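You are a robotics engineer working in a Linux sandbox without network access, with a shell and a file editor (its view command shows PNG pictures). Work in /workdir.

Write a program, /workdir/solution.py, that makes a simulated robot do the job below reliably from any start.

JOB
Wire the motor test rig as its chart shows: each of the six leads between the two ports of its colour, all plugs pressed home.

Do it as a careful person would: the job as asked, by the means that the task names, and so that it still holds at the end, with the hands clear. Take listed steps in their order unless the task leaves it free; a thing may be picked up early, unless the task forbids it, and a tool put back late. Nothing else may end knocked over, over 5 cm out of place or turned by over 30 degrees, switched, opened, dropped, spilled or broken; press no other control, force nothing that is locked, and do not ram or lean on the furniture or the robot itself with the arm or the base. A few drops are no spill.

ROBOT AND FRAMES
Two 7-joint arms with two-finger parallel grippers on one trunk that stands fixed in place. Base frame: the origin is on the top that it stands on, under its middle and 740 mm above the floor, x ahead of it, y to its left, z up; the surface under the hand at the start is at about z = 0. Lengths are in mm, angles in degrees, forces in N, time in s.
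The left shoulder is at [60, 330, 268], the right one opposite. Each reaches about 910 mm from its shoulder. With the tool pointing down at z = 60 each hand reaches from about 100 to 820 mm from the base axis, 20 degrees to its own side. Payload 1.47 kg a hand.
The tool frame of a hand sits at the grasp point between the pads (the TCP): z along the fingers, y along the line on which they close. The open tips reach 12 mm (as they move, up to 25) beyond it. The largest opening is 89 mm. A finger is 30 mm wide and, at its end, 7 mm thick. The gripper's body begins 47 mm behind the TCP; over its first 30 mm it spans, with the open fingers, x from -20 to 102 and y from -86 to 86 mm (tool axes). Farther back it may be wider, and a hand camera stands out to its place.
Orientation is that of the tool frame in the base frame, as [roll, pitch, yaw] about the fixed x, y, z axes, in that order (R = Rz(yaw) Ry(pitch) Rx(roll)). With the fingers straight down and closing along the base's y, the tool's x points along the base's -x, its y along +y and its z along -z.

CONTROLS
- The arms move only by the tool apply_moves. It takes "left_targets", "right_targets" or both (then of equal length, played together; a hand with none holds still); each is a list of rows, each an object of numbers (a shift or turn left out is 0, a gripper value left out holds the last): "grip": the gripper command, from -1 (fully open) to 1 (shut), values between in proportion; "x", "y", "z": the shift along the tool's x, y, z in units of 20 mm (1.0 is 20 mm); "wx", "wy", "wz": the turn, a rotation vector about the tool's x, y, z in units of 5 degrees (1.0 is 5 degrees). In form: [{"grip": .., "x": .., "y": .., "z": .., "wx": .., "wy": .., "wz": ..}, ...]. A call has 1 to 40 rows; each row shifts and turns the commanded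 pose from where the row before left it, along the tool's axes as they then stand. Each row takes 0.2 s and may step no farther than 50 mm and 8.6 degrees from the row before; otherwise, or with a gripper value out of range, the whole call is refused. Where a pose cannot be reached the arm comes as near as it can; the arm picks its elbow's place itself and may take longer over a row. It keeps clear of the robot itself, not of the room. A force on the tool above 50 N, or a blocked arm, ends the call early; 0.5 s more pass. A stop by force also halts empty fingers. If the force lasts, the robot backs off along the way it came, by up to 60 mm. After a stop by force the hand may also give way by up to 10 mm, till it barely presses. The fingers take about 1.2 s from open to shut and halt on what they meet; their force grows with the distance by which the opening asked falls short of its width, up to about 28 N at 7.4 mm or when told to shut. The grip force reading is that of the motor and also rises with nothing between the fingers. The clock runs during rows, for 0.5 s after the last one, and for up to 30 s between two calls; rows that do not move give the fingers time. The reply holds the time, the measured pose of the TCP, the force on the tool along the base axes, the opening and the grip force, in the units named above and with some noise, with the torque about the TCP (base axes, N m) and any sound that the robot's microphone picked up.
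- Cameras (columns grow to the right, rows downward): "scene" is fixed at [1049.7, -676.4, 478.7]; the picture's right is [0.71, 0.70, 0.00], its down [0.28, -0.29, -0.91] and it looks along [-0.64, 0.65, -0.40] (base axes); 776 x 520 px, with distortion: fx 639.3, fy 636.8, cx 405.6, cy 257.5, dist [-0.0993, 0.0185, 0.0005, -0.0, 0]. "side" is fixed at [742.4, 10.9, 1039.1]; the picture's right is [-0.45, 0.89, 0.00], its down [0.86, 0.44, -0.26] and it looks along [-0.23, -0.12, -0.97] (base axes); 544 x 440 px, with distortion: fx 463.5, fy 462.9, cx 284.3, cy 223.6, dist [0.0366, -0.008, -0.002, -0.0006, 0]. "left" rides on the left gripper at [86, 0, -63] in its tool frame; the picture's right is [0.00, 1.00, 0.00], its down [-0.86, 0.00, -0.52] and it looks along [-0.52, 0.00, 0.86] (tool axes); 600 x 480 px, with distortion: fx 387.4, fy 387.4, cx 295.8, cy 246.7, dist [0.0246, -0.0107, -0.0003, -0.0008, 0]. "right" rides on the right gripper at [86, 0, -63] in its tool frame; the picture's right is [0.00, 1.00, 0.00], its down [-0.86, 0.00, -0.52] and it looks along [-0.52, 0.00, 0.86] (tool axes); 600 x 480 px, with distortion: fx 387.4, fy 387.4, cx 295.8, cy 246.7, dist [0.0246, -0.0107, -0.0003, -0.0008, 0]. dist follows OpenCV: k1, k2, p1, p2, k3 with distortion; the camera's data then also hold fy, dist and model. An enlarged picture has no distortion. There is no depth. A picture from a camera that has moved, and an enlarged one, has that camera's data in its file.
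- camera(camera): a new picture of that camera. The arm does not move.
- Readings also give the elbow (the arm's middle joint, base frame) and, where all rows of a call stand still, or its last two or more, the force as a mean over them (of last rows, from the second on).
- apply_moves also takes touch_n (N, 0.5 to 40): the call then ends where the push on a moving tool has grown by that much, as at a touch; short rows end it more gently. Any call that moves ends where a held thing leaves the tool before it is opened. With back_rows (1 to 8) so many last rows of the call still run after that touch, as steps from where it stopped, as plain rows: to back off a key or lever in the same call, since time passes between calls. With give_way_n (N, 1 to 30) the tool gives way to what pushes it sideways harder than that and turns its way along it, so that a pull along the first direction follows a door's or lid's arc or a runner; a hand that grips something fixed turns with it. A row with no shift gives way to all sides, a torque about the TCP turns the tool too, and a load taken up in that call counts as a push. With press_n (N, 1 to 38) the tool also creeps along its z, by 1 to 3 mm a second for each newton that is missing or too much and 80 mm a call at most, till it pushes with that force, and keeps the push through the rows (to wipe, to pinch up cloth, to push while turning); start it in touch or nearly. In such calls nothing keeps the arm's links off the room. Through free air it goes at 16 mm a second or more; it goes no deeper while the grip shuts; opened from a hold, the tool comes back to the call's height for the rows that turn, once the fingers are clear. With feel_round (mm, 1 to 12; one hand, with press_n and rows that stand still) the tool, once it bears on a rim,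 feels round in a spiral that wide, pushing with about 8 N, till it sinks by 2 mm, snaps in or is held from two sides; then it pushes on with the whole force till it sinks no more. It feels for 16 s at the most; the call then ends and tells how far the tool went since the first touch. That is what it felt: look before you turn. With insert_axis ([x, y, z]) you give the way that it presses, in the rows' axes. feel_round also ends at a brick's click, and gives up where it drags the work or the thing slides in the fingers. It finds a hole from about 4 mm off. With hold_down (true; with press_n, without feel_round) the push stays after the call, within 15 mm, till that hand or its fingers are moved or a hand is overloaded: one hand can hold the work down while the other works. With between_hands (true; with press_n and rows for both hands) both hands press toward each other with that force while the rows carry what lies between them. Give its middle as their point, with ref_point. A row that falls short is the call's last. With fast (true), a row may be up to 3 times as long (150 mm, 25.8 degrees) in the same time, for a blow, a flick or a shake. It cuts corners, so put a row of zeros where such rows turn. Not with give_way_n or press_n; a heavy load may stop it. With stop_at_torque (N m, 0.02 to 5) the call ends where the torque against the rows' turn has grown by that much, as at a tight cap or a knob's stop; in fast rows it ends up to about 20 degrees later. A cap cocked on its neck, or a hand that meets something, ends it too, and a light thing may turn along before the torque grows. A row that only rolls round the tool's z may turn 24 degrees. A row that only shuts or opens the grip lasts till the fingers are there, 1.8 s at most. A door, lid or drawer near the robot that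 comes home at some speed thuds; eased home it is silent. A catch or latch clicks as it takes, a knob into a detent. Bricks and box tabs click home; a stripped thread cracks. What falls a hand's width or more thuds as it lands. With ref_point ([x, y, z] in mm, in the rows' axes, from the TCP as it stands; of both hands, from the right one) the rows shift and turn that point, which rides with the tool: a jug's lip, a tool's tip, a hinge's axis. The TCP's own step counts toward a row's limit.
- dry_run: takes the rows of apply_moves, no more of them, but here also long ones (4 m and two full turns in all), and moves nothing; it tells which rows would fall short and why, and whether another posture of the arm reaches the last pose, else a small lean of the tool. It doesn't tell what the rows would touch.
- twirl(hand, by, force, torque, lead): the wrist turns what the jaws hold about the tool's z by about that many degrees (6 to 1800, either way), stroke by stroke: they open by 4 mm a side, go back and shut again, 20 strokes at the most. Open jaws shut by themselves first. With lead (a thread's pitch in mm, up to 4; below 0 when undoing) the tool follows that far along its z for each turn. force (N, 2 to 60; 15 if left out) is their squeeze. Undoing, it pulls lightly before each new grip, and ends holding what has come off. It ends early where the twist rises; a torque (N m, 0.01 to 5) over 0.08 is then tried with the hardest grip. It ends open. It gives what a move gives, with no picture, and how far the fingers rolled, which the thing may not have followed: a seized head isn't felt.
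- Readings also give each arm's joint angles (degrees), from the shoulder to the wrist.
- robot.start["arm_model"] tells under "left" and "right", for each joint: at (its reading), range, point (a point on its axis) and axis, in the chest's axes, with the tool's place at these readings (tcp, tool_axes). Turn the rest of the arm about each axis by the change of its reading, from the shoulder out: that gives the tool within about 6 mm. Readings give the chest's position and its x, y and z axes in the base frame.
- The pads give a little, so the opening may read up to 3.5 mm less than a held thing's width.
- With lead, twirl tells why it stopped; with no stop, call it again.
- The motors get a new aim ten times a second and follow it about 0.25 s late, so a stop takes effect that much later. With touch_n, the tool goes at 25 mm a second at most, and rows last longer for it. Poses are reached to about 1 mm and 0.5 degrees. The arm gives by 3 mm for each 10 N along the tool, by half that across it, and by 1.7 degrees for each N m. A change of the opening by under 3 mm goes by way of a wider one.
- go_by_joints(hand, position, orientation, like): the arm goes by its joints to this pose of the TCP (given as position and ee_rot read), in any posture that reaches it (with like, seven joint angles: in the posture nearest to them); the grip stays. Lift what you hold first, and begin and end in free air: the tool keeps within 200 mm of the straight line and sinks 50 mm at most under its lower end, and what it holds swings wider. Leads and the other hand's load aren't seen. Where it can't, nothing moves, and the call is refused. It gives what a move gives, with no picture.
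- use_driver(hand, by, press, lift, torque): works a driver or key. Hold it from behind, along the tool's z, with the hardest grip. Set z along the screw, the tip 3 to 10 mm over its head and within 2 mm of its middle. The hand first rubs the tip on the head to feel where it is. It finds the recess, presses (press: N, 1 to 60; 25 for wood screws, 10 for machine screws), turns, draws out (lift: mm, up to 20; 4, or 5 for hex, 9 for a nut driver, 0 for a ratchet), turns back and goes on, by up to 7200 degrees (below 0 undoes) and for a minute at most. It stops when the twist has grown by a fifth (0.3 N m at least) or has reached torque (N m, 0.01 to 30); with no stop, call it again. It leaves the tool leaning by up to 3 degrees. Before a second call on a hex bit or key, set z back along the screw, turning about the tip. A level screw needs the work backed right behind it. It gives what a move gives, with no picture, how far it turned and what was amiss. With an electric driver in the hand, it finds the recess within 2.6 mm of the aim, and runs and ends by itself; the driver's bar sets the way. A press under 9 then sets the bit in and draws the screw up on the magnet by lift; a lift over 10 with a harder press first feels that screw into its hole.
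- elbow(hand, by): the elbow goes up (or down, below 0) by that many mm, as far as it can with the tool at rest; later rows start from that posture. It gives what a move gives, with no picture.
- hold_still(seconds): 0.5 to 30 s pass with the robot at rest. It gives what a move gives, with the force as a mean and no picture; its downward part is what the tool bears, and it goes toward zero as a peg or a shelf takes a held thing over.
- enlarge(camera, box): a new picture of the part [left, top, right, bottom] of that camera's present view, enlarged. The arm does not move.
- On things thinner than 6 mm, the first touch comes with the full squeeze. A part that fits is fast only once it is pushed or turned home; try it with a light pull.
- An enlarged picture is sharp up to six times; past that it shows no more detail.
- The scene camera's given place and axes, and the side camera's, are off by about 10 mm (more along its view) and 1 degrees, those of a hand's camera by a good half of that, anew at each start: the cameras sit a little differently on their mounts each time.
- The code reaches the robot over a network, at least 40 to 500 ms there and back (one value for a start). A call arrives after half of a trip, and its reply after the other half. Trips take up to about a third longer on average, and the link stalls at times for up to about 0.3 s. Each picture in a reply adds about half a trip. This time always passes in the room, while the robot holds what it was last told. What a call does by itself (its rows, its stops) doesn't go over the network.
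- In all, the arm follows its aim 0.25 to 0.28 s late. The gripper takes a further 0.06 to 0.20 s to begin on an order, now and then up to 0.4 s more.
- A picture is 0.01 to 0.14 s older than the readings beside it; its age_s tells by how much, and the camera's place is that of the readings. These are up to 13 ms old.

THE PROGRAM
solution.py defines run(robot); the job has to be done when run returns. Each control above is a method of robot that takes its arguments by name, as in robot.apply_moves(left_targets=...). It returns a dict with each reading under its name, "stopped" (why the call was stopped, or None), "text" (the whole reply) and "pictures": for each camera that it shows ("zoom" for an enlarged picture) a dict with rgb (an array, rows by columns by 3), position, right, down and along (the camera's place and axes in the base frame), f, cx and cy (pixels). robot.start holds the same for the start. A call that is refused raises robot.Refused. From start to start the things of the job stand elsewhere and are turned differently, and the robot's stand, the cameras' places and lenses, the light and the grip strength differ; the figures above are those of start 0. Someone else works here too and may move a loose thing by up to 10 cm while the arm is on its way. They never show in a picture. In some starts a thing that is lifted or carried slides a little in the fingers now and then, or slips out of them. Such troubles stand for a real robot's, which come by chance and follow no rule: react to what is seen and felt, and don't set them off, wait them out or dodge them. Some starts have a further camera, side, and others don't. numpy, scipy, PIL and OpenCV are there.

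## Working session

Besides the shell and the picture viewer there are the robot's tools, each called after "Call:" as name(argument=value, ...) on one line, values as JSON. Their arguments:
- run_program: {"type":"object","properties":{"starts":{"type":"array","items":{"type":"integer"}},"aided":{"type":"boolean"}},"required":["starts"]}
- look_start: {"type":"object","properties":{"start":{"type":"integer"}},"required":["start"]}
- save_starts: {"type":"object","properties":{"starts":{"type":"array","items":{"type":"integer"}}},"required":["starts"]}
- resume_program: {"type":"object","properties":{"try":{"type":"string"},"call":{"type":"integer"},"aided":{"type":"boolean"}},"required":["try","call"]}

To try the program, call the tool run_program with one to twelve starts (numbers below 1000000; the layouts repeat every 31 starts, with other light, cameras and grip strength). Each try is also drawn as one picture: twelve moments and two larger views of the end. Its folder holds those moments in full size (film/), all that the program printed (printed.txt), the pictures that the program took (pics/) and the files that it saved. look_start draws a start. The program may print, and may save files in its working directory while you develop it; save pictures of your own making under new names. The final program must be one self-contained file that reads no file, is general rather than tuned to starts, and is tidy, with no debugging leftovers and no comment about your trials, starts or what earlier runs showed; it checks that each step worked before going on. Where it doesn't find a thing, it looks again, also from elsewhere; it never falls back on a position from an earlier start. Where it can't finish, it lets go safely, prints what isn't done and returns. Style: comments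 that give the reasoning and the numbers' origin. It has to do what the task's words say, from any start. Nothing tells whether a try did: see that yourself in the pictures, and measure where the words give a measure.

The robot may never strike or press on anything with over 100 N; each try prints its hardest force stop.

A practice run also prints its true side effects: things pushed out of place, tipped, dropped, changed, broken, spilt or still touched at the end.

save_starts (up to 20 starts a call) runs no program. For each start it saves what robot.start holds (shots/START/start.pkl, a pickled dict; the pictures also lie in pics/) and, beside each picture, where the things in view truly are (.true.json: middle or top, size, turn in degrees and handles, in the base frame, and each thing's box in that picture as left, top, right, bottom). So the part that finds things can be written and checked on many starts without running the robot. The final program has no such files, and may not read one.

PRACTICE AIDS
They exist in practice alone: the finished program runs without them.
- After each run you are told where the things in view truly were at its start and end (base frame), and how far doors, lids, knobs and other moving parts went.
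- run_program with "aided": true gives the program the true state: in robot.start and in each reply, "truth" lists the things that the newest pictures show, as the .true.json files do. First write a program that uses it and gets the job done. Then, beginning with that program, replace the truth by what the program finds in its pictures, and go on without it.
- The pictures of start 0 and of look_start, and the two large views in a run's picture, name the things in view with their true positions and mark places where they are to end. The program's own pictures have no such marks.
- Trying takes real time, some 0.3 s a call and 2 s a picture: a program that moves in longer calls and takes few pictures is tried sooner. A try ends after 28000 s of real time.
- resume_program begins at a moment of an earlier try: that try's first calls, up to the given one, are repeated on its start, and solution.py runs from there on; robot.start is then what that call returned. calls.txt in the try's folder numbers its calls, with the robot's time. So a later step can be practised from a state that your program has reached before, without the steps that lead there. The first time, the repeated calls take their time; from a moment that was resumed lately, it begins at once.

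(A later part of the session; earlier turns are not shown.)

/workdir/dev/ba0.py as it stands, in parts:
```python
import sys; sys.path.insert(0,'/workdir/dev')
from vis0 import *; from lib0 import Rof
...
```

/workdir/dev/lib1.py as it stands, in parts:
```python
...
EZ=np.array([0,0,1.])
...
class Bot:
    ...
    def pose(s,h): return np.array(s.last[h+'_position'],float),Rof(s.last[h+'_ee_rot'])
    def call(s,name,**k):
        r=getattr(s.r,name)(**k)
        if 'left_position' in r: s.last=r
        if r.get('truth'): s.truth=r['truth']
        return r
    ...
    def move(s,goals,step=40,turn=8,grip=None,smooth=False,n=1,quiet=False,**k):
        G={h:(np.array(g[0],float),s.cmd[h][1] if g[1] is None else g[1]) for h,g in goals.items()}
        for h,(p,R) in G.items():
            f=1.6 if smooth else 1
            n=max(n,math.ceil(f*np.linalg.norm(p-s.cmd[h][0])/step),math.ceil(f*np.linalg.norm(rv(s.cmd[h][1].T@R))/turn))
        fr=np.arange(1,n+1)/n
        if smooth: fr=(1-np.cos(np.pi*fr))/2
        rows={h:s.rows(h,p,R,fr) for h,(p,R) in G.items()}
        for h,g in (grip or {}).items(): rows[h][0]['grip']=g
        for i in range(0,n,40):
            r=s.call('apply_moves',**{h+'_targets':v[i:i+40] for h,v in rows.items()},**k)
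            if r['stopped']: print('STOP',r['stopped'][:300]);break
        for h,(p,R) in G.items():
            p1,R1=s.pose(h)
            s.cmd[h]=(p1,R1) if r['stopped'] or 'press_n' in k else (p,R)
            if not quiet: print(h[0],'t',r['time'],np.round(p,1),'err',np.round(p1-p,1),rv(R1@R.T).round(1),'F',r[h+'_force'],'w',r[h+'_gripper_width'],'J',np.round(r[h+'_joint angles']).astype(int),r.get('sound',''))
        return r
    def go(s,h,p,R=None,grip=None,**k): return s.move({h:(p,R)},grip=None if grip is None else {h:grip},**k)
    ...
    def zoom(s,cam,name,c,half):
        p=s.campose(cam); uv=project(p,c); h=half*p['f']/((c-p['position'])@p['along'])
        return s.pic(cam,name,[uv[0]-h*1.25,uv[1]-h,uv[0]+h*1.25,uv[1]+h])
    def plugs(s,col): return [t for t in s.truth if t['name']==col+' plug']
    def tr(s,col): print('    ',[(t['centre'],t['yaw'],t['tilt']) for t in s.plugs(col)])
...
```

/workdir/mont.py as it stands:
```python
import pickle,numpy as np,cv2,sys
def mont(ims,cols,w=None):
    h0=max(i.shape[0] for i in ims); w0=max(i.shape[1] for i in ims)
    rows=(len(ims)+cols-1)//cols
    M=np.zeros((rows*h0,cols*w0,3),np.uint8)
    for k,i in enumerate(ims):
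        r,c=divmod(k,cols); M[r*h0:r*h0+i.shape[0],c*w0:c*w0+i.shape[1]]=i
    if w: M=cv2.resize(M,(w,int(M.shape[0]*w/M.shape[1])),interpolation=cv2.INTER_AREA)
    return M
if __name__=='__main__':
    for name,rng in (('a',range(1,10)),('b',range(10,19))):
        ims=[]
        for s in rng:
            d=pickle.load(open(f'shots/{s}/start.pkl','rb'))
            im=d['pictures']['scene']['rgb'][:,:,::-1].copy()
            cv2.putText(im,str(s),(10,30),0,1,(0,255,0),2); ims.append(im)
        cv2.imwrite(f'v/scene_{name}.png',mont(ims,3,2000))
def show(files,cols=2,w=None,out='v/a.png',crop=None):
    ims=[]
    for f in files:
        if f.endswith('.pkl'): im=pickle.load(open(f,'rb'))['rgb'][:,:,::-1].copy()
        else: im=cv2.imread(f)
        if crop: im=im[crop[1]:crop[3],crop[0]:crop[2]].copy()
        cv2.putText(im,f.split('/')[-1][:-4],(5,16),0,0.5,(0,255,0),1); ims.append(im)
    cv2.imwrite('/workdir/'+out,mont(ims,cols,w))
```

Call:
resume_program(try="005_start0", call=47, aided=true)

```text
start 0: the program ran to its end; ended at 129 s after 56 calls; force stops 0; side effects: rig red lead a is still touched; rig red lead b is still touched; picture: runs/006_start0/film.png
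truly, at the start (base frame, mm): red lead middle [353.0, -346.0, 4.0]; red plug middle [457.0, -305.0, 6.0], turned -70.0 degrees; red plug middle [250.0, -385.0, 6.0], turned 110.0 degrees; black lead middle [418.0, -403.0, 3.0]; black plug middle [528.0, -403.0, 6.0], turned -90.0 degrees; black plug middle [307.0, -403.0, 6.0], turned 90.0 degrees; blue lead middle [329.0, 216.0, 8.0]; blue plug middle [440.0, 203.0, 6.0], turned -96.0 degrees; blue plug middle [220.0, 227.0, 6.0], turned 84.0 degrees; yellow lead middle [456.0, 290.0, 3.0]; yellow plug middle [566.0, 283.0, 6.0], turned -94.0 degrees; yellow plug middle [346.0, 297.0, 6.0], turned 86.0 degrees; orange lead middle [420.0, 230.0, 3.0]; orange plug middle [531.0, 229.0, 6.0], turned -90.0 degrees; orange plug middle [310.0, 230.0, 6.0], turned 90.0 degrees; sensor lead middle [366.0, -350.0, 3.0]
truly, at the end (base frame, mm): red lead middle [455.0, -129.0, 134.0]; red plug middle [460.0, -170.0, 98.0], turned -175.0 degrees; red plug middle [451.0, -94.0, 54.0], turned 40.0 degrees; black lead middle [418.0, -403.0, 3.0]; black plug middle [528.0, -403.0, 6.0], turned -90.0 degrees; black plug middle [307.0, -403.0, 6.0], turned 90.0 degrees; blue lead middle [329.0, 216.0, 8.0]; blue plug middle [440.0, 203.0, 6.0], turned -96.0 degrees; blue plug middle [220.0, 227.0, 6.0], turned 84.0 degrees; yellow lead middle [456.0, 290.0, 3.0]; yellow plug middle [566.0, 283.0, 6.0], turned -94.0 degrees; yellow plug middle [346.0, 297.0, 6.0], turned 86.0 degrees; orange lead middle [420.0, 230.0, 3.0]; orange plug middle [531.0, 229.0, 6.0], turned -90.0 degrees; orange plug middle [310.0, 230.0, 6.0], turned 90.0 degrees; sensor lead middle [367.0, -350.0, 3.0]
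77.4 [464.7 -55.3 152.9] err [-0.1 -0.9 -0.5] [-0.1  0.1  0.2] F [0.4, 1.0, 0.3] w 12.9 J [20 26 16 99 24 63 68] 
r t 77.4 [ 464.7 -154.7  152.9] err [-0.8 -0.5  0.2] [ 0.2  0.2 -0.4] F [0.3, 0.0, 0.1] w 12.7 J [ 30  11 -19 117  28  72  42] 
left {'name': 'red plug', 'centre': [458.0, -61.0, 126.0], 'size': [12.0, 12.0, 41.0], 'yaw': 26.0, 'tilt': 3, 'foot_top_z': [105.0, 147.0]} [-0.023  0.047 -0.999] tip in tool [15.4 -2.3 44.9] dir [ 0.487 -0.049  0.872] nominal [1.52973916e+01 1.66533454e-15 4.26966271e+01]
right {'name': 'red plug', 'centre': [459.0, -150.0, 128.0], 'size': [12.0, 12.0, 41.0], 'yaw': -174.0, 'tilt': 2, 'foot_top_z': [107.0, 149.0]} [ 0.004 -0.035 -0.999] tip in tool [15.8  0.3 43.3] dir [0.498 0.022 0.867] nominal [ 1.53158409e+01 -1.66533454e-15  4.26867139e+01]
l t 83.0 [454.7 -84.7  95.4] err [-0.3 -0.2  0.1] [-0.1  0.1  0.3] F [0.1, -1.0, 0.0] w 12.9 J [ 23  32  16 100  24  55  68] 
r t 83.0 [ 466.7 -174.7  122.9] err [-1.9 -0.6 -0.6] [ 0.2  0.2 -0.5] F [0.6, -0.1, -0.4] w 12.7 J [ 28  14 -20 119  29  68  38] 
   precise [-0.  -0.6 -0.8]
0 tip [-0.5 -1.5  1.3] F [0.0, 0.1, 0.4] [-0.9, -0.2, -0.2] [-0.05, -0.01, 0.01] []
1 tip [ 0.9 -1.5  0.4] F [-0.4, 0.2, -0.5] [-0.1, 0.4, 0.0] [-0.01, -0.01, 0.03] []
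2 tip [ 0.6 -1.4  0.3] F [2.0, 0.3, 2.0] [-0.7, 0.2, 2.8] [0.0, -0.04, 0.02] []
3 tip [ 0.5 -1.6  0.3] F [-0.6, 1.5, 4.9] [0.2, 1.1, 3.4] [-0.02, 0.04, -0.04] []
4 tip [ 0.8 -1.8  0.2] F [-0.7, 1.3, 6.8] [-0.7, 0.2, 6.7] [-0.02, 0.07, -0.02] []
5 tip [ 1.1 -2.   0. ] F [-1.5, 2.6, 10.9] [-1.5, 0.8, 11.2] [0.01, 0.12, -0.01] []
6 tip [ 0.9 -2.5 -0.1] F [-1.6, 2.7, 13.2] [-1.4, 3.1, 13.0] [0.06, 0.17, -0.04] []
7 tip [ 1.1 -2.7 -0.1] F [-2.5, 3.1, 14.1] [-1.9, 3.1, 15.0] [0.06, 0.24, -0.04] []
8 tip [ 1.3 -2.7 -0.2] F [-3.4, 2.9, 18.5] [-1.8, 3.4, 18.2] [0.03, 0.23, 0.0] []
9 tip [ 1.5 -3.  -0.1] F [-3.3, 4.7, 19.4] [-3.1, 4.0, 19.0] [0.07, 0.27, -0.02] []
10 tip [ 0.9 -3.9 -0.8] F [-4.6, 4.2, 20.5] [-5.4, 3.8, 19.8] [0.03, 0.33, -0.08] []
11 tip [ 0.5 -4.6 -2.4] F [-5.4, 2.2, 19.8] [-4.2, 1.4, 19.1] [-0.04, 0.33, -0.04] []
12 tip [ 2.  -4.5 -3.5] F [-2.2, 1.6, 20.4] [-2.9, 2.1, 19.4] [-0.01, 0.21, -0.01] []
13 tip [ 2.2 -4.6 -3.6] F [-5.3, 4.0, 23.5] [-4.6, 2.1, 23.8] [0.03, 0.31, -0.06] []
     [([460.0, -170.0, 98.0], -175.0, 2), ([451.0, -95.0, 54.0], 40.0, 9)]
0 tip [ 2.1 -4.6 -3.6] F [-3.8, 0.7, 19.7]
1 tip [ 2.1 -4.6 -3.6] F [-3.6, 0.5, 17.4]
2 tip [ 2.1 -4.6 -3.5] F [-1.2, 0.2, 13.6]
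3 tip [ 2.  -4.6 -3.5] F [0.4, -0.7, 12.8]
```

```bash
cd /workdir; d=$(ls -d runs/* | tail -1); cut -c1-300 $d/printed.txt | head -18; tail -1 $d/calls.txt; python3 - <<E
from mont import *
show(['$d/'+n+'.pkl' for n in ('t2','bothL','bothS','zleftl','zrightl','zleftr','i0','i0r','i1')],3,1500)
E
```

```text
r t 67.5 [547.1 -70.1 201.4] err [ 0.8 -2.2  2.7] [ 0.1  0.2 -0.4] F [0.9, -0.4, 0.6] w 35.3 J [ 31  28 -17  86  32  84  52] 
     [([500.0, -23.0, 177.0], -172.0, 5), ([473.0, 45.0, 303.0], 38.0, 31)]
   precise [ 0.1 -0.3  0.4]
     [([500.0, -23.0, 177.0], -172.0, 5), ([473.0, 45.0, 303.0], 38.0, 31)]
r t 74.2 grip 1 12.7 28.3 None
     [([500.0, -23.0, 177.0], -174.0, 2), ([473.0, 45.0, 303.0], 38.0, 31)]
l t 77.4 [464.7 -55.3 152.9] err [-0.1 -0.9 -0.5] [-0.1  0.1  0.2] F [0.4, 1.0, 0.3] w 12.9 J [20 26 16 99 24 63 68] 
r t 77.4 [ 464.7 -154.7  152.9] err [-0.8 -0.5  0.2] [ 0.2  0.2 -0.4] F [0.3, 0.0, 0.1] w 12.7 J [ 30  11 -19 117  28  72  42] 
left {'name': 'red plug', 'centre': [458.0, -61.0, 126.0], 'size': [12.0, 12.0, 41.0], 'yaw': 26.0, 'tilt': 3, 'foot_top_z': [105.0, 147.0]} [-0.023  0.047 -0.999] tip in tool [15.4 -2.3 44.9] dir [ 0.487 -0.049  0.872] nominal [1.52973916e+01 1.66533454e-15 4.26966271e+01]
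right {'name': 'red plug', 'centre': [459.0, -150.0, 128.0], 'size': [12.0, 12.0, 41.0], 'yaw': -174.0, 'tilt': 2, 'foot_top_z': [107.0, 149.0]} [ 0.004 -0.035 -0.999] tip in tool [15.8  0.3 43.3] dir [0.498 0.022 0.867] nominal [ 1.53158409e+01 -1.66533454e-15  4.26867139e+01]
l t 83.0 [454.7 -84.7  95.4] err [-0.3 -0.2  0.1] [-0.1  0.1  0.3] F [0.1, -1.0, 0.0] w 12.9 J [ 23  32  16 100  24  55  68] 
r t 83.0 [ 466.7 -174.7  122.9] err [-1.9 -0.6 -0.6] [ 0.2  0.2 -0.5] F [0.6, -0.1, -0.4] w 12.7 J [ 28  14 -20 119  29  68  38] 
   precise [-0.  -0.6 -0.8]
0 tip [-0.5 -1.5  1.3] F [0.0, 0.1, 0.4] [-0.9, -0.2, -0.2] [-0.05, -0.01, 0.01] []
1 tip [ 0.9 -1.5  0.4] F [-0.4, 0.2, -0.5] [-0.1, 0.4, 0.0] [-0.01, -0.01, 0.03] []
2 tip [ 0.6 -1.4  0.3] F [2.0, 0.3, 2.0] [-0.7, 0.2, 2.8] [0.0, -0.04, 0.02] []
3 tip [ 0.5 -1.6  0.3] F [-0.6, 1.5, 4.9] [0.2, 1.1, 3.4] [-0.02, 0.04, -0.04] []
4 tip [ 0.8 -1.8  0.2] F [-0.7, 1.3, 6.8] [-0.7, 0.2, 6.7] [-0.02, 0.07, -0.02] []
103 128.5 s apply_moves
```

View /workdir/v/a.png

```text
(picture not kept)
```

```bash
cd /workdir; sed -n 58,70p runs/006_start0/calls.txt; cat >> dev/lib1.py <<'E'
def near(b,col,p): return min(b.plugs(col),key=lambda t:np.linalg.norm(np.array(t['centre'])-p))
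def precise(b,h,p,R,n=3,tol=0.4):
    b.go(h,p,R,quiet=True)
    for i in range(n):
        e=p-b.pose(h)[0]
        if np.linalg.norm(e)<tol: break
        b.go(h,b.cmd[h][0]+e,quiet=True)
    print('   precise',(b.pose(h)[0]-p).round(1))
def extra(r): return [l for l in r['text'].split('\n') if not l.startswith(('left','right','time','chest'))]
E
cat > solution.py <<'E'
import sys; sys.path.insert(0,'/workdir/dev')
from lib1 import *
def run(robot):
    b=Bot(robot)
    off=np.array([15.4,0,44.9]); port=np.array([449.4,-90.06,33.5]); h='left'
    def rep(r,n):
        T,R=b.pose(h); print(n,'t',r['time'],'tip',(T+R@off-port).round(1),'F',r[h+'_force'],r[h+'_ft_torque'],r[h+'_gripper_width'],extra(r),r['stopped'])
    R=b.pose(h)[1]
    ax=[float(v) for v in R.T@-EZ]
    r=b.call('apply_moves',left_targets=[{}]*10,press_n=15,feel_round=3,insert_axis=ax); rep(r,'feel'); print(list(r))
    b.cmd[h]=b.pose(h)
    b.zoom('left','i0',port,25); b.zoom('right','i0r',port,25); b.tr('red')
    r=b.call('hold_still',seconds=0.5); rep(r,'still')
    for i in range(10):
        r=b.go(h,b.cmd[h][0]-[0,0,2],quiet=True); rep(r,i)
        if r['left_force'][2]>28: break
    b.zoom('left','i1',port,25); b.zoom('right','i1r',port,25); b.tr('red')
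    for i in range(22):
        r=b.go(h,b.cmd[h][0]+[0,0,2],quiet=True); rep(r,i)
        if (b.pose(h)[0]+b.pose(h)[1]@off-port)[2]>2: break
E
```

```text
58 78.4 s camera
59 79.0 s enlarge
60 79.6 s enlarge
61 80.1 s enlarge
62 80.7 s enlarge
63 81.3 s enlarge
64 83.0 s apply_moves
65 84.2 s apply_moves
66 85.3 s apply_moves
67 86.4 s apply_moves
68 86.8 s enlarge
69 87.3 s enlarge
70 88.7 s apply_moves
```

Call:
resume_program(try="006_start0", call=67, aided=true)

```text
start 0: the program ran to its end; ended at 132 s after 34 calls; force stops 0; side effects: rig red lead a is still touched; rig red lead b is still touched; picture: runs/007_start0/film.png
truly, at the start (base frame, mm): red lead middle [353.0, -346.0, 4.0]; red plug middle [457.0, -305.0, 6.0], turned -70.0 degrees; red plug middle [250.0, -385.0, 6.0], turned 110.0 degrees; black lead middle [418.0, -403.0, 3.0]; black plug middle [528.0, -403.0, 6.0], turned -90.0 degrees; black plug middle [307.0, -403.0, 6.0], turned 90.0 degrees; blue lead middle [329.0, 216.0, 8.0]; blue plug middle [440.0, 203.0, 6.0], turned -96.0 degrees; blue plug middle [220.0, 227.0, 6.0], turned 84.0 degrees; yellow lead middle [456.0, 290.0, 3.0]; yellow plug middle [566.0, 283.0, 6.0], turned -94.0 degrees; yellow plug middle [346.0, 297.0, 6.0], turned 86.0 degrees; orange lead middle [420.0, 230.0, 3.0]; orange plug middle [531.0, 229.0, 6.0], turned -90.0 degrees; orange plug middle [310.0, 230.0, 6.0], turned 90.0 degrees; sensor lead middle [366.0, -350.0, 3.0]
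truly, at the end (base frame, mm): red lead middle [460.0, -125.0, 137.0]; red plug middle [460.0, -170.0, 98.0], turned -176.0 degrees; red plug middle [451.0, -90.0, 60.0], turned 40.0 degrees; black lead middle [418.0, -403.0, 3.0]; black plug middle [528.0, -403.0, 6.0], turned -90.0 degrees; black plug middle [307.0, -403.0, 6.0], turned 90.0 degrees; blue lead middle [329.0, 216.0, 8.0]; blue plug middle [440.0, 203.0, 6.0], turned -96.0 degrees; blue plug middle [220.0, 227.0, 6.0], turned 84.0 degrees; yellow lead middle [456.0, 290.0, 3.0]; yellow plug middle [566.0, 283.0, 6.0], turned -94.0 degrees; yellow plug middle [346.0, 297.0, 6.0], turned 86.0 degrees; orange lead middle [420.0, 230.0, 3.0]; orange plug middle [531.0, 229.0, 6.0], turned -90.0 degrees; orange plug middle [310.0, 230.0, 6.0], turned 90.0 degrees; sensor lead middle [367.0, -350.0, 3.0]
0.2 tip [  0.9   1.4 -13.1] F [-1.6, 1.4, 4.1] [0.03, 0.01, -0.03] 12.9 [] None
1 t 101.3 tip [  0.9   1.4 -13.1] F [-3.6, 3.2, 8.0] [0.07, 0.1, -0.09] 12.9 [] None
2 t 102.4 tip [  0.9   1.3 -13.1] F [-3.8, 4.2, 9.6] [0.04, 0.16, -0.04] 12.9 [] None
3 t 103.5 tip [  1.    1.2 -13.2] F [-3.9, 6.3, 12.1] [0.09, 0.2, -0.07] 12.9 [] None
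4 t 104.7 tip [  1.    1.1 -13.2] F [-6.0, 4.8, 16.8] [0.05, 0.23, -0.07] 12.9 [] None
5 t 105.8 tip [  1.    1.1 -13.8] F [-7.4, 7.4, 20.9] [0.02, 0.33, -0.13] 12.9 [] None
6 t 106.9 tip [  1.    0.9 -15.7] F [-6.7, 7.1, 20.6] [0.06, 0.33, -0.12] 12.9 [] None
7 t 108.0 tip [  0.9   0.5 -16.8] F [-7.9, 8.2, 21.8] [0.05, 0.32, -0.15] 12.9 [] None
8 t 109.1 tip [  0.9   0.5 -16.8] F [-8.5, 9.5, 26.2] [0.08, 0.32, -0.13] 12.9 [] None
9 t 110.2 tip [  0.8   0.4 -16.8] F [-11.0, 11.5, 30.7] [0.06, 0.35, -0.12] 12.9 [] None
     [([460.0, -170.0, 98.0], -175.0, 2), ([450.0, -90.0, 42.0], 33.0, 2)]
0 t 112.5 tip [  0.8   0.6 -16.8] F [-10.8, 10.8, 27.2] [0.09, 0.34, -0.08] 12.9 [] None
1 t 113.6 tip [  0.8   0.5 -16.8] F [-8.9, 8.0, 24.8] [0.0, 0.3, -0.11] 12.9 [] None
2 t 114.7 tip [  0.9   0.6 -16.8] F [-8.4, 7.7, 18.9] [0.05, 0.2, -0.12] 12.9 [] None
3 t 115.8 tip [  0.8   0.6 -16.8] F [-4.6, 3.9, 13.9] [-0.02, 0.2, -0.13] 12.9 [] None
4 t 116.9 tip [  0.8   0.6 -16.8] F [-3.5, 2.0, 10.4] [-0.04, 0.1, -0.05] 12.9 [] None
5 t 118.1 tip [  0.8   0.6 -16.8] F [-4.3, 2.1, 8.4] [-0.05, 0.1, -0.09] 12.9 [] None
6 t 119.2 tip [  0.7   0.6 -16.7] F [-1.3, 1.1, 4.0] [-0.04, 0.03, -0.03] 12.9 [] None
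7 t 120.3 tip [  0.8   0.7 -16.7] F [-3.0, -0.5, 2.6] [-0.07, 0.02, -0.05] 12.9 [] None
8 t 121.4 tip [  0.7   0.9 -16.6] F [1.1, -3.7, -2.7] [-0.15, -0.02, 0.02] 12.9 [] None
9 t 122.5 tip [  0.7   1.1 -16.6] F [0.9, -3.8, -5.4] [-0.1, -0.09, 0.01] 12.9 [] None
10 t 123.7 tip [  0.4   1.5 -16.5] F [1.8, -3.9, -8.8] [-0.12, -0.13, 0.02] 12.9 [] None
11 t 124.8 tip [  0.7   2.1 -15.3] F [2.5, -4.8, -10.0] [-0.1, -0.19, 0.01] 12.9 [] None
12 t 125.9 tip [  1.    2.3 -14. ] F [3.2, -4.6, -9.1] [-0.09, -0.21, 0.04] 12.9 [] None
13 t 127.0 tip [ 1.3  2.1 -7.8] F [1.0, 0.2, -3.9] [-0.01, -0.08, 0.0] 12.9 [] None
14 t 128.1 tip [ 0.7  1.4 -3.5] F [-0.1, 0.1, 0.6] [0.02, 0.0, -0.02] 12.6 ['heard: pop'] None
15 t 129.2 tip [ 0.9  1.6 -1.2] F [0.3, 0.1, -0.3] [-0.03, 0.0, 0.03] 12.6 [] None
16 t 130.3 tip [0.8 1.4 0.6] F [-0.2, 0.6, -0.1] [-0.03, 0.04, -0.02] 12.6 [] None
17 t 131.4 tip [1.6 0.8 2.7] F [0.7, 0.1, -0.7] [-0.04, -0.03, 0.04] 12.6 [] None
```

```bash
cd /workdir; d=$(ls -d runs/* | tail -1); cut -c1-600 $d/printed.txt | head -8; tail -1 $d/calls.txt; python3 - <<E
from mont import *
show(['$d/'+n+'.pkl' for n in ('i0','i0r','i1','i1r')],4,1600)
E
```

```text
feel t 96.3 tip [  0.9   1.4 -13.1] F [-0.4, -0.2, 0.6] [-0.02, 0.0, 0.0] 12.9 ['the left tool went since the first touch: [1.8, 2.1, -10.0]', 'heard: snap', 'stopped in row 10 (left hand): it sank and bears again, or is held from two sides; the commanded pose is now the measured one'] stopped in row 10 (left hand): it sank and bears again, or is held from two sides; the commanded pose is now the measured one
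['stopped', 'text', 'time', 'left_position', 'left_ee_rot', 'left_force', 'left_mean force', 'left_ft_torque', 'left_gripper_width', 'left_grip_force', 'left_joint angles', 'left_elbow', 'right_position', 'right_ee_rot', 'right_force', 'right_mean force', 'right_ft_torque', 'right_gripper_width', 'right_grip_force', 'right_joint angles', 'right_elbow', "left joints allow a turn about the tool's z of", 'the left tool went since the first touch', 'chest position', 'chest axes', 'heard', 'stopped in row 10 (left hand)', 'truth', 'pictures']
     [([460.0, -170.0, 98.0], -174.0, 2), ([450.0, -89.0, 42.0], 31.0, 1)]
still t 99.0 tip [  0.9   1.4 -13.1] F [-0.9, 1.2, -1.0] [-0.01, -0.03, -0.02] 12.9 [] None
0 t 100.2 tip [  0.9   1.4 -13.1] F [-1.6, 1.4, 4.1] [0.03, 0.01, -0.03] 12.9 [] None
1 t 101.3 tip [  0.9   1.4 -13.1] F [-3.6, 3.2, 8.0] [0.07, 0.1, -0.09] 12.9 [] None
2 t 102.4 tip [  0.9   1.3 -13.1] F [-3.8, 4.2, 9.6] [0.04, 0.16, -0.04] 12.9 [] None
3 t 103.5 tip [  1.    1.2 -13.2] F [-3.9, 6.3, 12.1] [0.09, 0.2, -0.07] 12.9 [] None
101 131.4 s apply_moves
```

View /workdir/v/a.png

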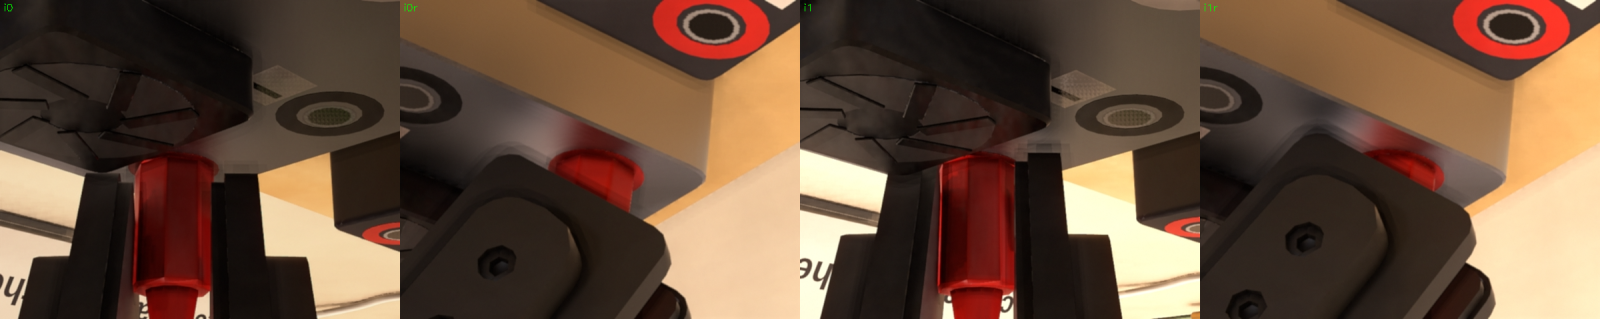

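```bash
mkdir -p /workdir/src; cd /workdir; cat > src/00_head.py <<'E'
"""Wire the motor test rig: six leads, twelve plugs, each pressed home.

The plugs lie flat but go in upright, and the sockets stand too close for a
hand lying on its side.  A lifted lead, though, lets its free plug hang pin
down.  So one hand lifts the lead, the other takes the hanging plug in a grip
fit for plugging, the first lets go and takes the other end the same way, and
then each hand presses its plug home on its own side of the rig.

Lengths are in mm, angles in degrees, all in the base frame unless noted.
"""
import math

import cv2
import numpy as np
from scipy.optimize import least_squares
from scipy.spatial.transform import Rotation

HANDS = ("left", "right")
SIDE = {"left": 1, "right": -1}
OTHER = {"left": "right", "right": "left"}
UP = np.array([0.0, 0.0, 1.0])

# The rig's build, triangulated from hand-camera pictures: each lead's socket
# for the left and for the right hand.  x runs to the rig's front and y to its
# left, from the controller's blue socket; z is the height over the bench.
# The order sweeps from the rear row to the front one: the hands lean to the
# front, so they always lean away from the leads that already stand.
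SOCKETS = {
    "red": {"left": (2, -68, 33.5), "right": (15, -116, 36.5)},
    "blue": {"left": (-12, 78, 31.5), "right": (0, 0, 33.5)},
    "black": {"left": (34, -68, 33.5), "right": (45, -116, 36.5)},
    "yellow": {"left": (16, 78, 31.5), "right": (30, 0, 33.5)},
    "orange": {"left": (44, 78, 31.5), "right": (60, 0, 33.5)},
    "white": {"left": (74, 78, 31.5), "right": (62, -42, 33.5)},
}
SOCKET_POINTS = np.array([p for pair in SOCKETS.values() for p in pair.values()], float)

# The fingers: their tips end 25.3 mm past the TCP when nearly shut (found by
# touching the bench), and they are 30 mm wide.
FINGER_TIP = 25.3
FINGER_HALF = 15.0
# The hand leans this far from an upright plug, towards its camera.  With less
# the cable would run into the palm, with more the camera would touch the rig.
LEAN = 28.0


# ---------------------------------------------------------------- geometry

def unit(v):
    v = np.asarray(v, float)
    return v / np.linalg.norm(v, axis=-1, keepdims=True)


def turn(vector):
    """Rotation matrix of a rotation vector in degrees."""
    return Rotation.from_rotvec(vector, degrees=True).as_matrix()


def turn_of(matrix):
    return Rotation.from_matrix(matrix).as_rotvec(degrees=True)


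def turn_onto(a, b):
    """The smallest rotation that takes the direction a to the direction b."""
    axis = np.cross(a, b)
    size = np.linalg.norm(axis)
    return turn(axis / max(size, 1e-9) * math.degrees(math.atan2(size, a @ b)))


def heading(angle):
    return np.array([math.cos(math.radians(angle)), math.sin(math.radians(angle)), 0.0])


def bearing(v):
    return math.degrees(math.atan2(v[1], v[0]))


def wrap(angle, period=360.0):
    return (angle + period / 2) % period - period / 2


def attitude(azimuth, lean=0.0):
    """Tool axes with the camera towards azimuth and the hand leaning that way."""
    s, c = math.sin(math.radians(lean)), math.cos(math.radians(lean))
    x = c * heading(azimuth) - s * UP
    z = -s * heading(azimuth) - c * UP
    return np.stack([x, np.cross(z, x), z], axis=1)


class View:
    """A picture with its camera: place, axes (rows: right, down, along) and lens."""

    def __init__(self, picture, place=None, axes=None):
        self.picture = picture
        self.rgb = picture["rgb"]
        self.place = np.array(picture["position"], float) if place is None else place
        if axes is None:
            axes = Rotation.from_matrix([picture[k] for k in ("right", "down", "along")]).as_matrix()
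        self.axes = axes
        self.focal = np.array([picture["f"], picture.get("fy", picture["f"])], float)
        self.centre = np.array([picture["cx"], picture["cy"]], float)
        self.dist = np.array(picture.get("dist", np.zeros(5)), float)

    def remounted(self, mount):
        """The view with the mount's error (shift and turn, in camera axes) put right."""
        return View(self.picture, self.place + mount[:3] @ self.axes, turn(mount[3:]) @ self.axes)

    def depth(self, points):
        return (np.asarray(points, float) - self.place) @ self.axes[2]

    def project(self, points):
        c = (np.asarray(points, float) - self.place) @ self.axes.T
        depth = np.maximum(c[..., 2], 1e-3)
        x, y = c[..., 0] / depth, c[..., 1] / depth
        k1, k2, p1, p2, k3 = self.dist
        # The lens model holds only within the picture; capped, it can't fold back into it.
        r = np.minimum(x * x + y * y, 1.5)
        gain = 1 + r * (k1 + r * (k2 + r * k3))
        bent = [x * gain + 2 * p1 * x * y + p2 * (r + 2 * x * x),
                y * gain + 2 * p2 * x * y + p1 * (r + 2 * y * y)]
        return np.stack(bent, axis=-1) * self.focal + self.centre

    def shows(self, points, margin=0):
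        uv = self.project(points)
        return np.all((uv >= margin) & (uv <= np.array(self.rgb.shape[1::-1]) - 1 - margin), axis=-1)

    def sample(self, points):
        """The colours seen at a 2D array of points."""
        uv = self.project(points).astype(np.float32)
        return cv2.remap(self.rgb, uv[..., 0], uv[..., 1], cv2.INTER_LINEAR,
                         borderMode=cv2.BORDER_REPLICATE).astype(np.float32)


def level_grid(centre, half_x, half_y, step):
    """Points of a level plane round centre; rows run along x, columns along y."""
    x, y = np.meshgrid(np.arange(-half_x, half_x + step / 2, step),
                       np.arange(-half_y, half_y + step / 2, step), indexing="ij")
    return np.stack([x, y, np.zeros_like(x)], axis=-1) + centre


def shifted(image, rows, columns):
    """The image read that many pixels further on, with zeros past its border."""
    move = np.float32([[1, 0, -columns], [0, 1, -rows]])
    return cv2.warpAffine(image, move, image.shape[1::-1])


def blur(image, sigma):
    return cv2.GaussianBlur(image, (0, 0), sigma)

E
cat > src/10_rig.py <<'E'

# ------------------------------------------------------------------ the rig

def rig_to_base(rig, points):
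    """rig is (x, y, z, yaw)."""
    return np.asarray(points, float) @ turn(UP * rig[3]).T + rig[:3]


def ring_map(top):
    """How much each pixel of a top view (1 mm each) is like the middle of a socket.

    A socket is a 15 mm ring round a 7 mm hole.  Glare can turn the hole white,
    so only its evenness all round and its contrast count, not its colour.
    """
    top = blur(top, 0.7)
    ways = [heading(a)[:2] for a in range(0, 360, 30)]
    ring = np.array([shifted(top, *(5.9 * w)) for w in ways])
    outside = np.array([shifted(top, *(9.2 * w)) for w in ways])
    mean = ring.mean(axis=0)
    uneven = np.linalg.norm(ring - mean, axis=-1).mean(axis=0)
    hole = np.linalg.norm(top - mean, axis=-1)
    rim = np.median(np.linalg.norm(outside - ring, axis=-1), axis=0)
    contrast = np.sqrt(hole * (rim + 5))
    return np.clip(contrast / (uneven + 6) - 1, 0, 2).astype(np.float32) / 2


def match_rig(view, centre, reach, yaws):
    """Slide the pattern of sockets over the view; gives their places and how many matched.

    An uncalibrated camera is up to 10 mm off along its view, hence the scales.
    """
    middle = SOCKET_POINTS.mean(axis=0)
    grid = level_grid(np.array([centre[0], centre[1], middle[2]]), reach[0] + 70, reach[1] + 125, 1.0)
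    rings = ring_map(view.sample(grid)) * view.shows(grid, 8)
    rings = blur(cv2.dilate(rings, np.ones((4, 4), np.uint8)), 1.0)
    best = (-1.0, None)
    for yaw in yaws:
        for scale in (0.96, 0.98, 1.0, 1.02, 1.04):
            offsets = scale * (SOCKET_POINTS - middle) @ turn(UP * yaw).T
            score = sum(shifted(rings, *np.round(o[:2])) for o in offsets)
            peak = np.unravel_index(np.argmax(score), score.shape)
            if score[peak] > best[0]:
                best = (score[peak], grid[peak] + offsets)
    return best[1], best[0]


def ring_centre(view, guess):
    """The exact middle of a socket: the point round which its picture is most even."""
    step = 0.25
    offsets = level_grid(np.zeros(3), 11, 11, step)
    radius = np.maximum(np.linalg.norm(offsets, axis=-1), 1e-6)
    band = (radius / step).astype(int).ravel()
    used = (radius > 2) & (radius < 8.7)
    outward = (offsets[..., :2] / radius[..., None])[used]
    radii = (np.arange(band.max() + 1) + 0.5) * step
    centre = np.array(guess, float)
    for sigma in (1.2,) * 4 + (0.7,) * 3 + (0.35,) * 3:
        patch = blur(view.sample(offsets + centre), sigma / step)
        slopes, misfits = [], []
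        for channel in np.moveaxis(patch, -1, 0):
            profile = np.bincount(band, channel.ravel()) / np.maximum(np.bincount(band), 1)
            slopes.append(-np.interp(radius[used], radii, np.gradient(profile, step))[:, None] * outward)
            misfits.append(channel[used] - np.interp(radius[used], radii, profile))
        slopes, misfits = np.vstack(slopes), np.concatenate(misfits)
        centre[:2] += np.clip(np.linalg.lstsq(slopes, misfits, rcond=None)[0], -1, 1)
    # A true ring leaves little unexplained; the flat socket's slot leaves a bit more.
    if misfits.std() > 0.7 * (patch[used] - patch[used].mean(axis=0)).std():
        return None
    return centre


def sight_sockets(view, guesses):
    """(socket number, pixel) for each socket that is clearly seen near its guess."""
    sightings = []
    for number, guess in enumerate(guesses):
        if view.shows(guess, 20):
            centre = ring_centre(view, guess)
            if centre is not None and np.linalg.norm(centre - guess) < 4:
                sightings.append((number, view.project(centre)))
    return sightings


def solve_rig(sightings, rig):
    """The rig's pose and both cameras' mount errors from (hand, raw view, sightings).

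    Gives them with the median misfit in pixels.  The weak priors are the
    stated mount errors (some 6 mm and 0.6 degrees) and a bench at z = 0.
    """
    def misfit(v):
        mounts = dict(zip(HANDS, v[4:].reshape(2, 6)))
        parts = []
        for hand, view, seen in sightings:
            points = rig_to_base(v[:4], SOCKET_POINTS[[number for number, _ in seen]])
            parts.append((view.remounted(mounts[hand]).project(points) - [uv for _, uv in seen]).ravel())
        priors = np.r_[v[2] / 2, (v[4:].reshape(2, 6) / [6, 6, 6, 0.6, 0.6, 0.6]).ravel()]
        return np.concatenate(parts + [0.3 * priors])

    start = least_squares(misfit, np.r_[rig, np.zeros(12)], loss="soft_l1").x
    v = least_squares(misfit, start, loss="cauchy", f_scale=0.5).x
    return v[:4], dict(zip(HANDS, v[4:].reshape(2, 6))), np.median(np.abs(misfit(v)[:-13]))


def rig_from_sockets(points):
    """The rig's rough pose from the places of all its sockets."""
    ends = (SOCKET_POINTS[2] - SOCKET_POINTS[1], points[2] - points[1])
    yaw = wrap(bearing(ends[1]) - bearing(ends[0]))
    origin = points.mean(axis=0) - turn(UP * yaw) @ SOCKET_POINTS.mean(axis=0)
    return np.array([origin[0], origin[1], 0.0, yaw])

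E
cat > dev/t_rig.py <<'E'
import pickle,time,sys
exec(open('/workdir/src/00_head.py').read()+open('/workdir/src/10_rig.py').read())
for s in range(31):
    d=pickle.load(open(f'/workdir/shots/{s}/start.pkl','rb')); out=[]
    t=time.time()
    for c in ('left','right'):
        v=View(d['pictures'][c]); pts,sc=match_rig(v,(460,0),(130,150),np.arange(-12,13,2))
        out.append(f"{c} {sc:.1f} {rig_from_sockets(pts).round(0)[[0,1,3]]} n={len(sight_sockets(v,pts))}")
    print(s,*out,round(time.time()-t,1))
E
python3 dev/t_rig.py
```

```text
0 left 11.9 [451. -24.   0.] n=11 right 7.2 [451. -26.   2.] n=7 1.4
1 left 11.6 [398.  27.   0.] n=11 right 2.4 [ 400. -120.    0.] n=0 1.2
2 left 11.6 [399.  29.   0.] n=12 right 4.9 [396.  39.   2.] n=5 1.2
3 left 11.9 [399. -25.   0.] n=11 right 7.9 [404. -11.   0.] n=8 1.2
4 left 11.8 [400.  30.   0.] n=12 right 4.9 [396.  41.   2.] n=5 1.2
5 left 11.9 [398.  30.   0.] n=12 right 8.0 [400.  32.   0.] n=7 1.2
6 left 11.9 [453.  30.   0.] n=10 right 7.9 [455.  20.   0.] n=7 1.2
7 left 12.0 [443. -23.   0.] n=12 right 7.7 [446. -22.   2.] n=7 1.2
8 left 11.9 [448.  34.   0.] n=12 right 11.9 [445.  19.   0.] n=12 1.3
9 left 11.8 [454.  23.   2.] n=11 right 5.9 [456.  31.   0.] n=5 1.1
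10 left 9.7 [398. -28.   0.] n=7 right 8.0 [400. -25.   0.] n=8 1.2
11 left 9.5 [396.  30.   0.] n=10 right 11.9 [397.  31.   0.] n=12 1.1
12 left 11.3 [401.  33.   0.] n=12 right 6.0 [396.  28.   0.] n=5 1.2
13 left 12.0 [401.  28.   0.] n=12 right 6.2 [396.  26.   0.] n=5 1.1
14 left 11.8 [455. -29.   0.] n=11 right 3.6 [ 484. -198.    6.] n=2 1.2
15 left 12.0 [394. -24.   0.] n=12 right 3.4 [ 406. -210.    4.] n=2 1.2
16 left 11.9 [455. -24.   0.] n=11 right 4.1 [452. -19.   0.] n=2 1.1
17 left 11.9 [448. -16.   0.] n=12 right 8.1 [438. -27.   0.] n=8 1.1
18 left 12.0 [406. -20.   0.] n=12 right 6.9 [399. -12.   0.] n=6 1.2
19 left 11.4 [455. -24.   0.] n=12 right 10.9 [450. -23.   0.] n=10 1.2
20 left 11.9 [445. -24.   2.] n=12 right 3.1 [ 454. -211.    4.] n=2 1.3
21 left 12.0 [441. -24.   0.] n=12 right 7.9 [455. -14.   0.] n=8 1.2
22 left 10.6 [447. -11.   0.] n=11 right 10.9 [444. -25.   0.] n=10 1.3
23 left 9.9 [397.  22.   0.] n=10 right 7.6 [395.  17.   0.] n=7 1.2
24 left 11.9 [404. -26.   0.] n=12 right 3.2 [ 418. -121.    0.] n=1 1.2
25 left 11.5 [452. -13.   2.] n=11 right 7.9 [457. -16.   0.] n=7 1.1
26 left 11.9 [397.  24.   0.] n=12 right 5.9 [395.  30.   0.] n=5 1.1
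27 left 11.4 [448.  29.   0.] n=11 right 11.6 [456.  30.   0.] n=12 1.1
28 left 9.9 [402.  23.   0.] n=10 right 8.0 [403.  20.   0.] n=8 1.2
29 left 11.6 [446. -16.   0.] n=12 right 5.9 [450. -12.   0.] n=5 1.1
30 left 10.9 [452. -21.   0.] n=10 right 2.2 [ 465. -173.   -2.] n=0 1.1
```

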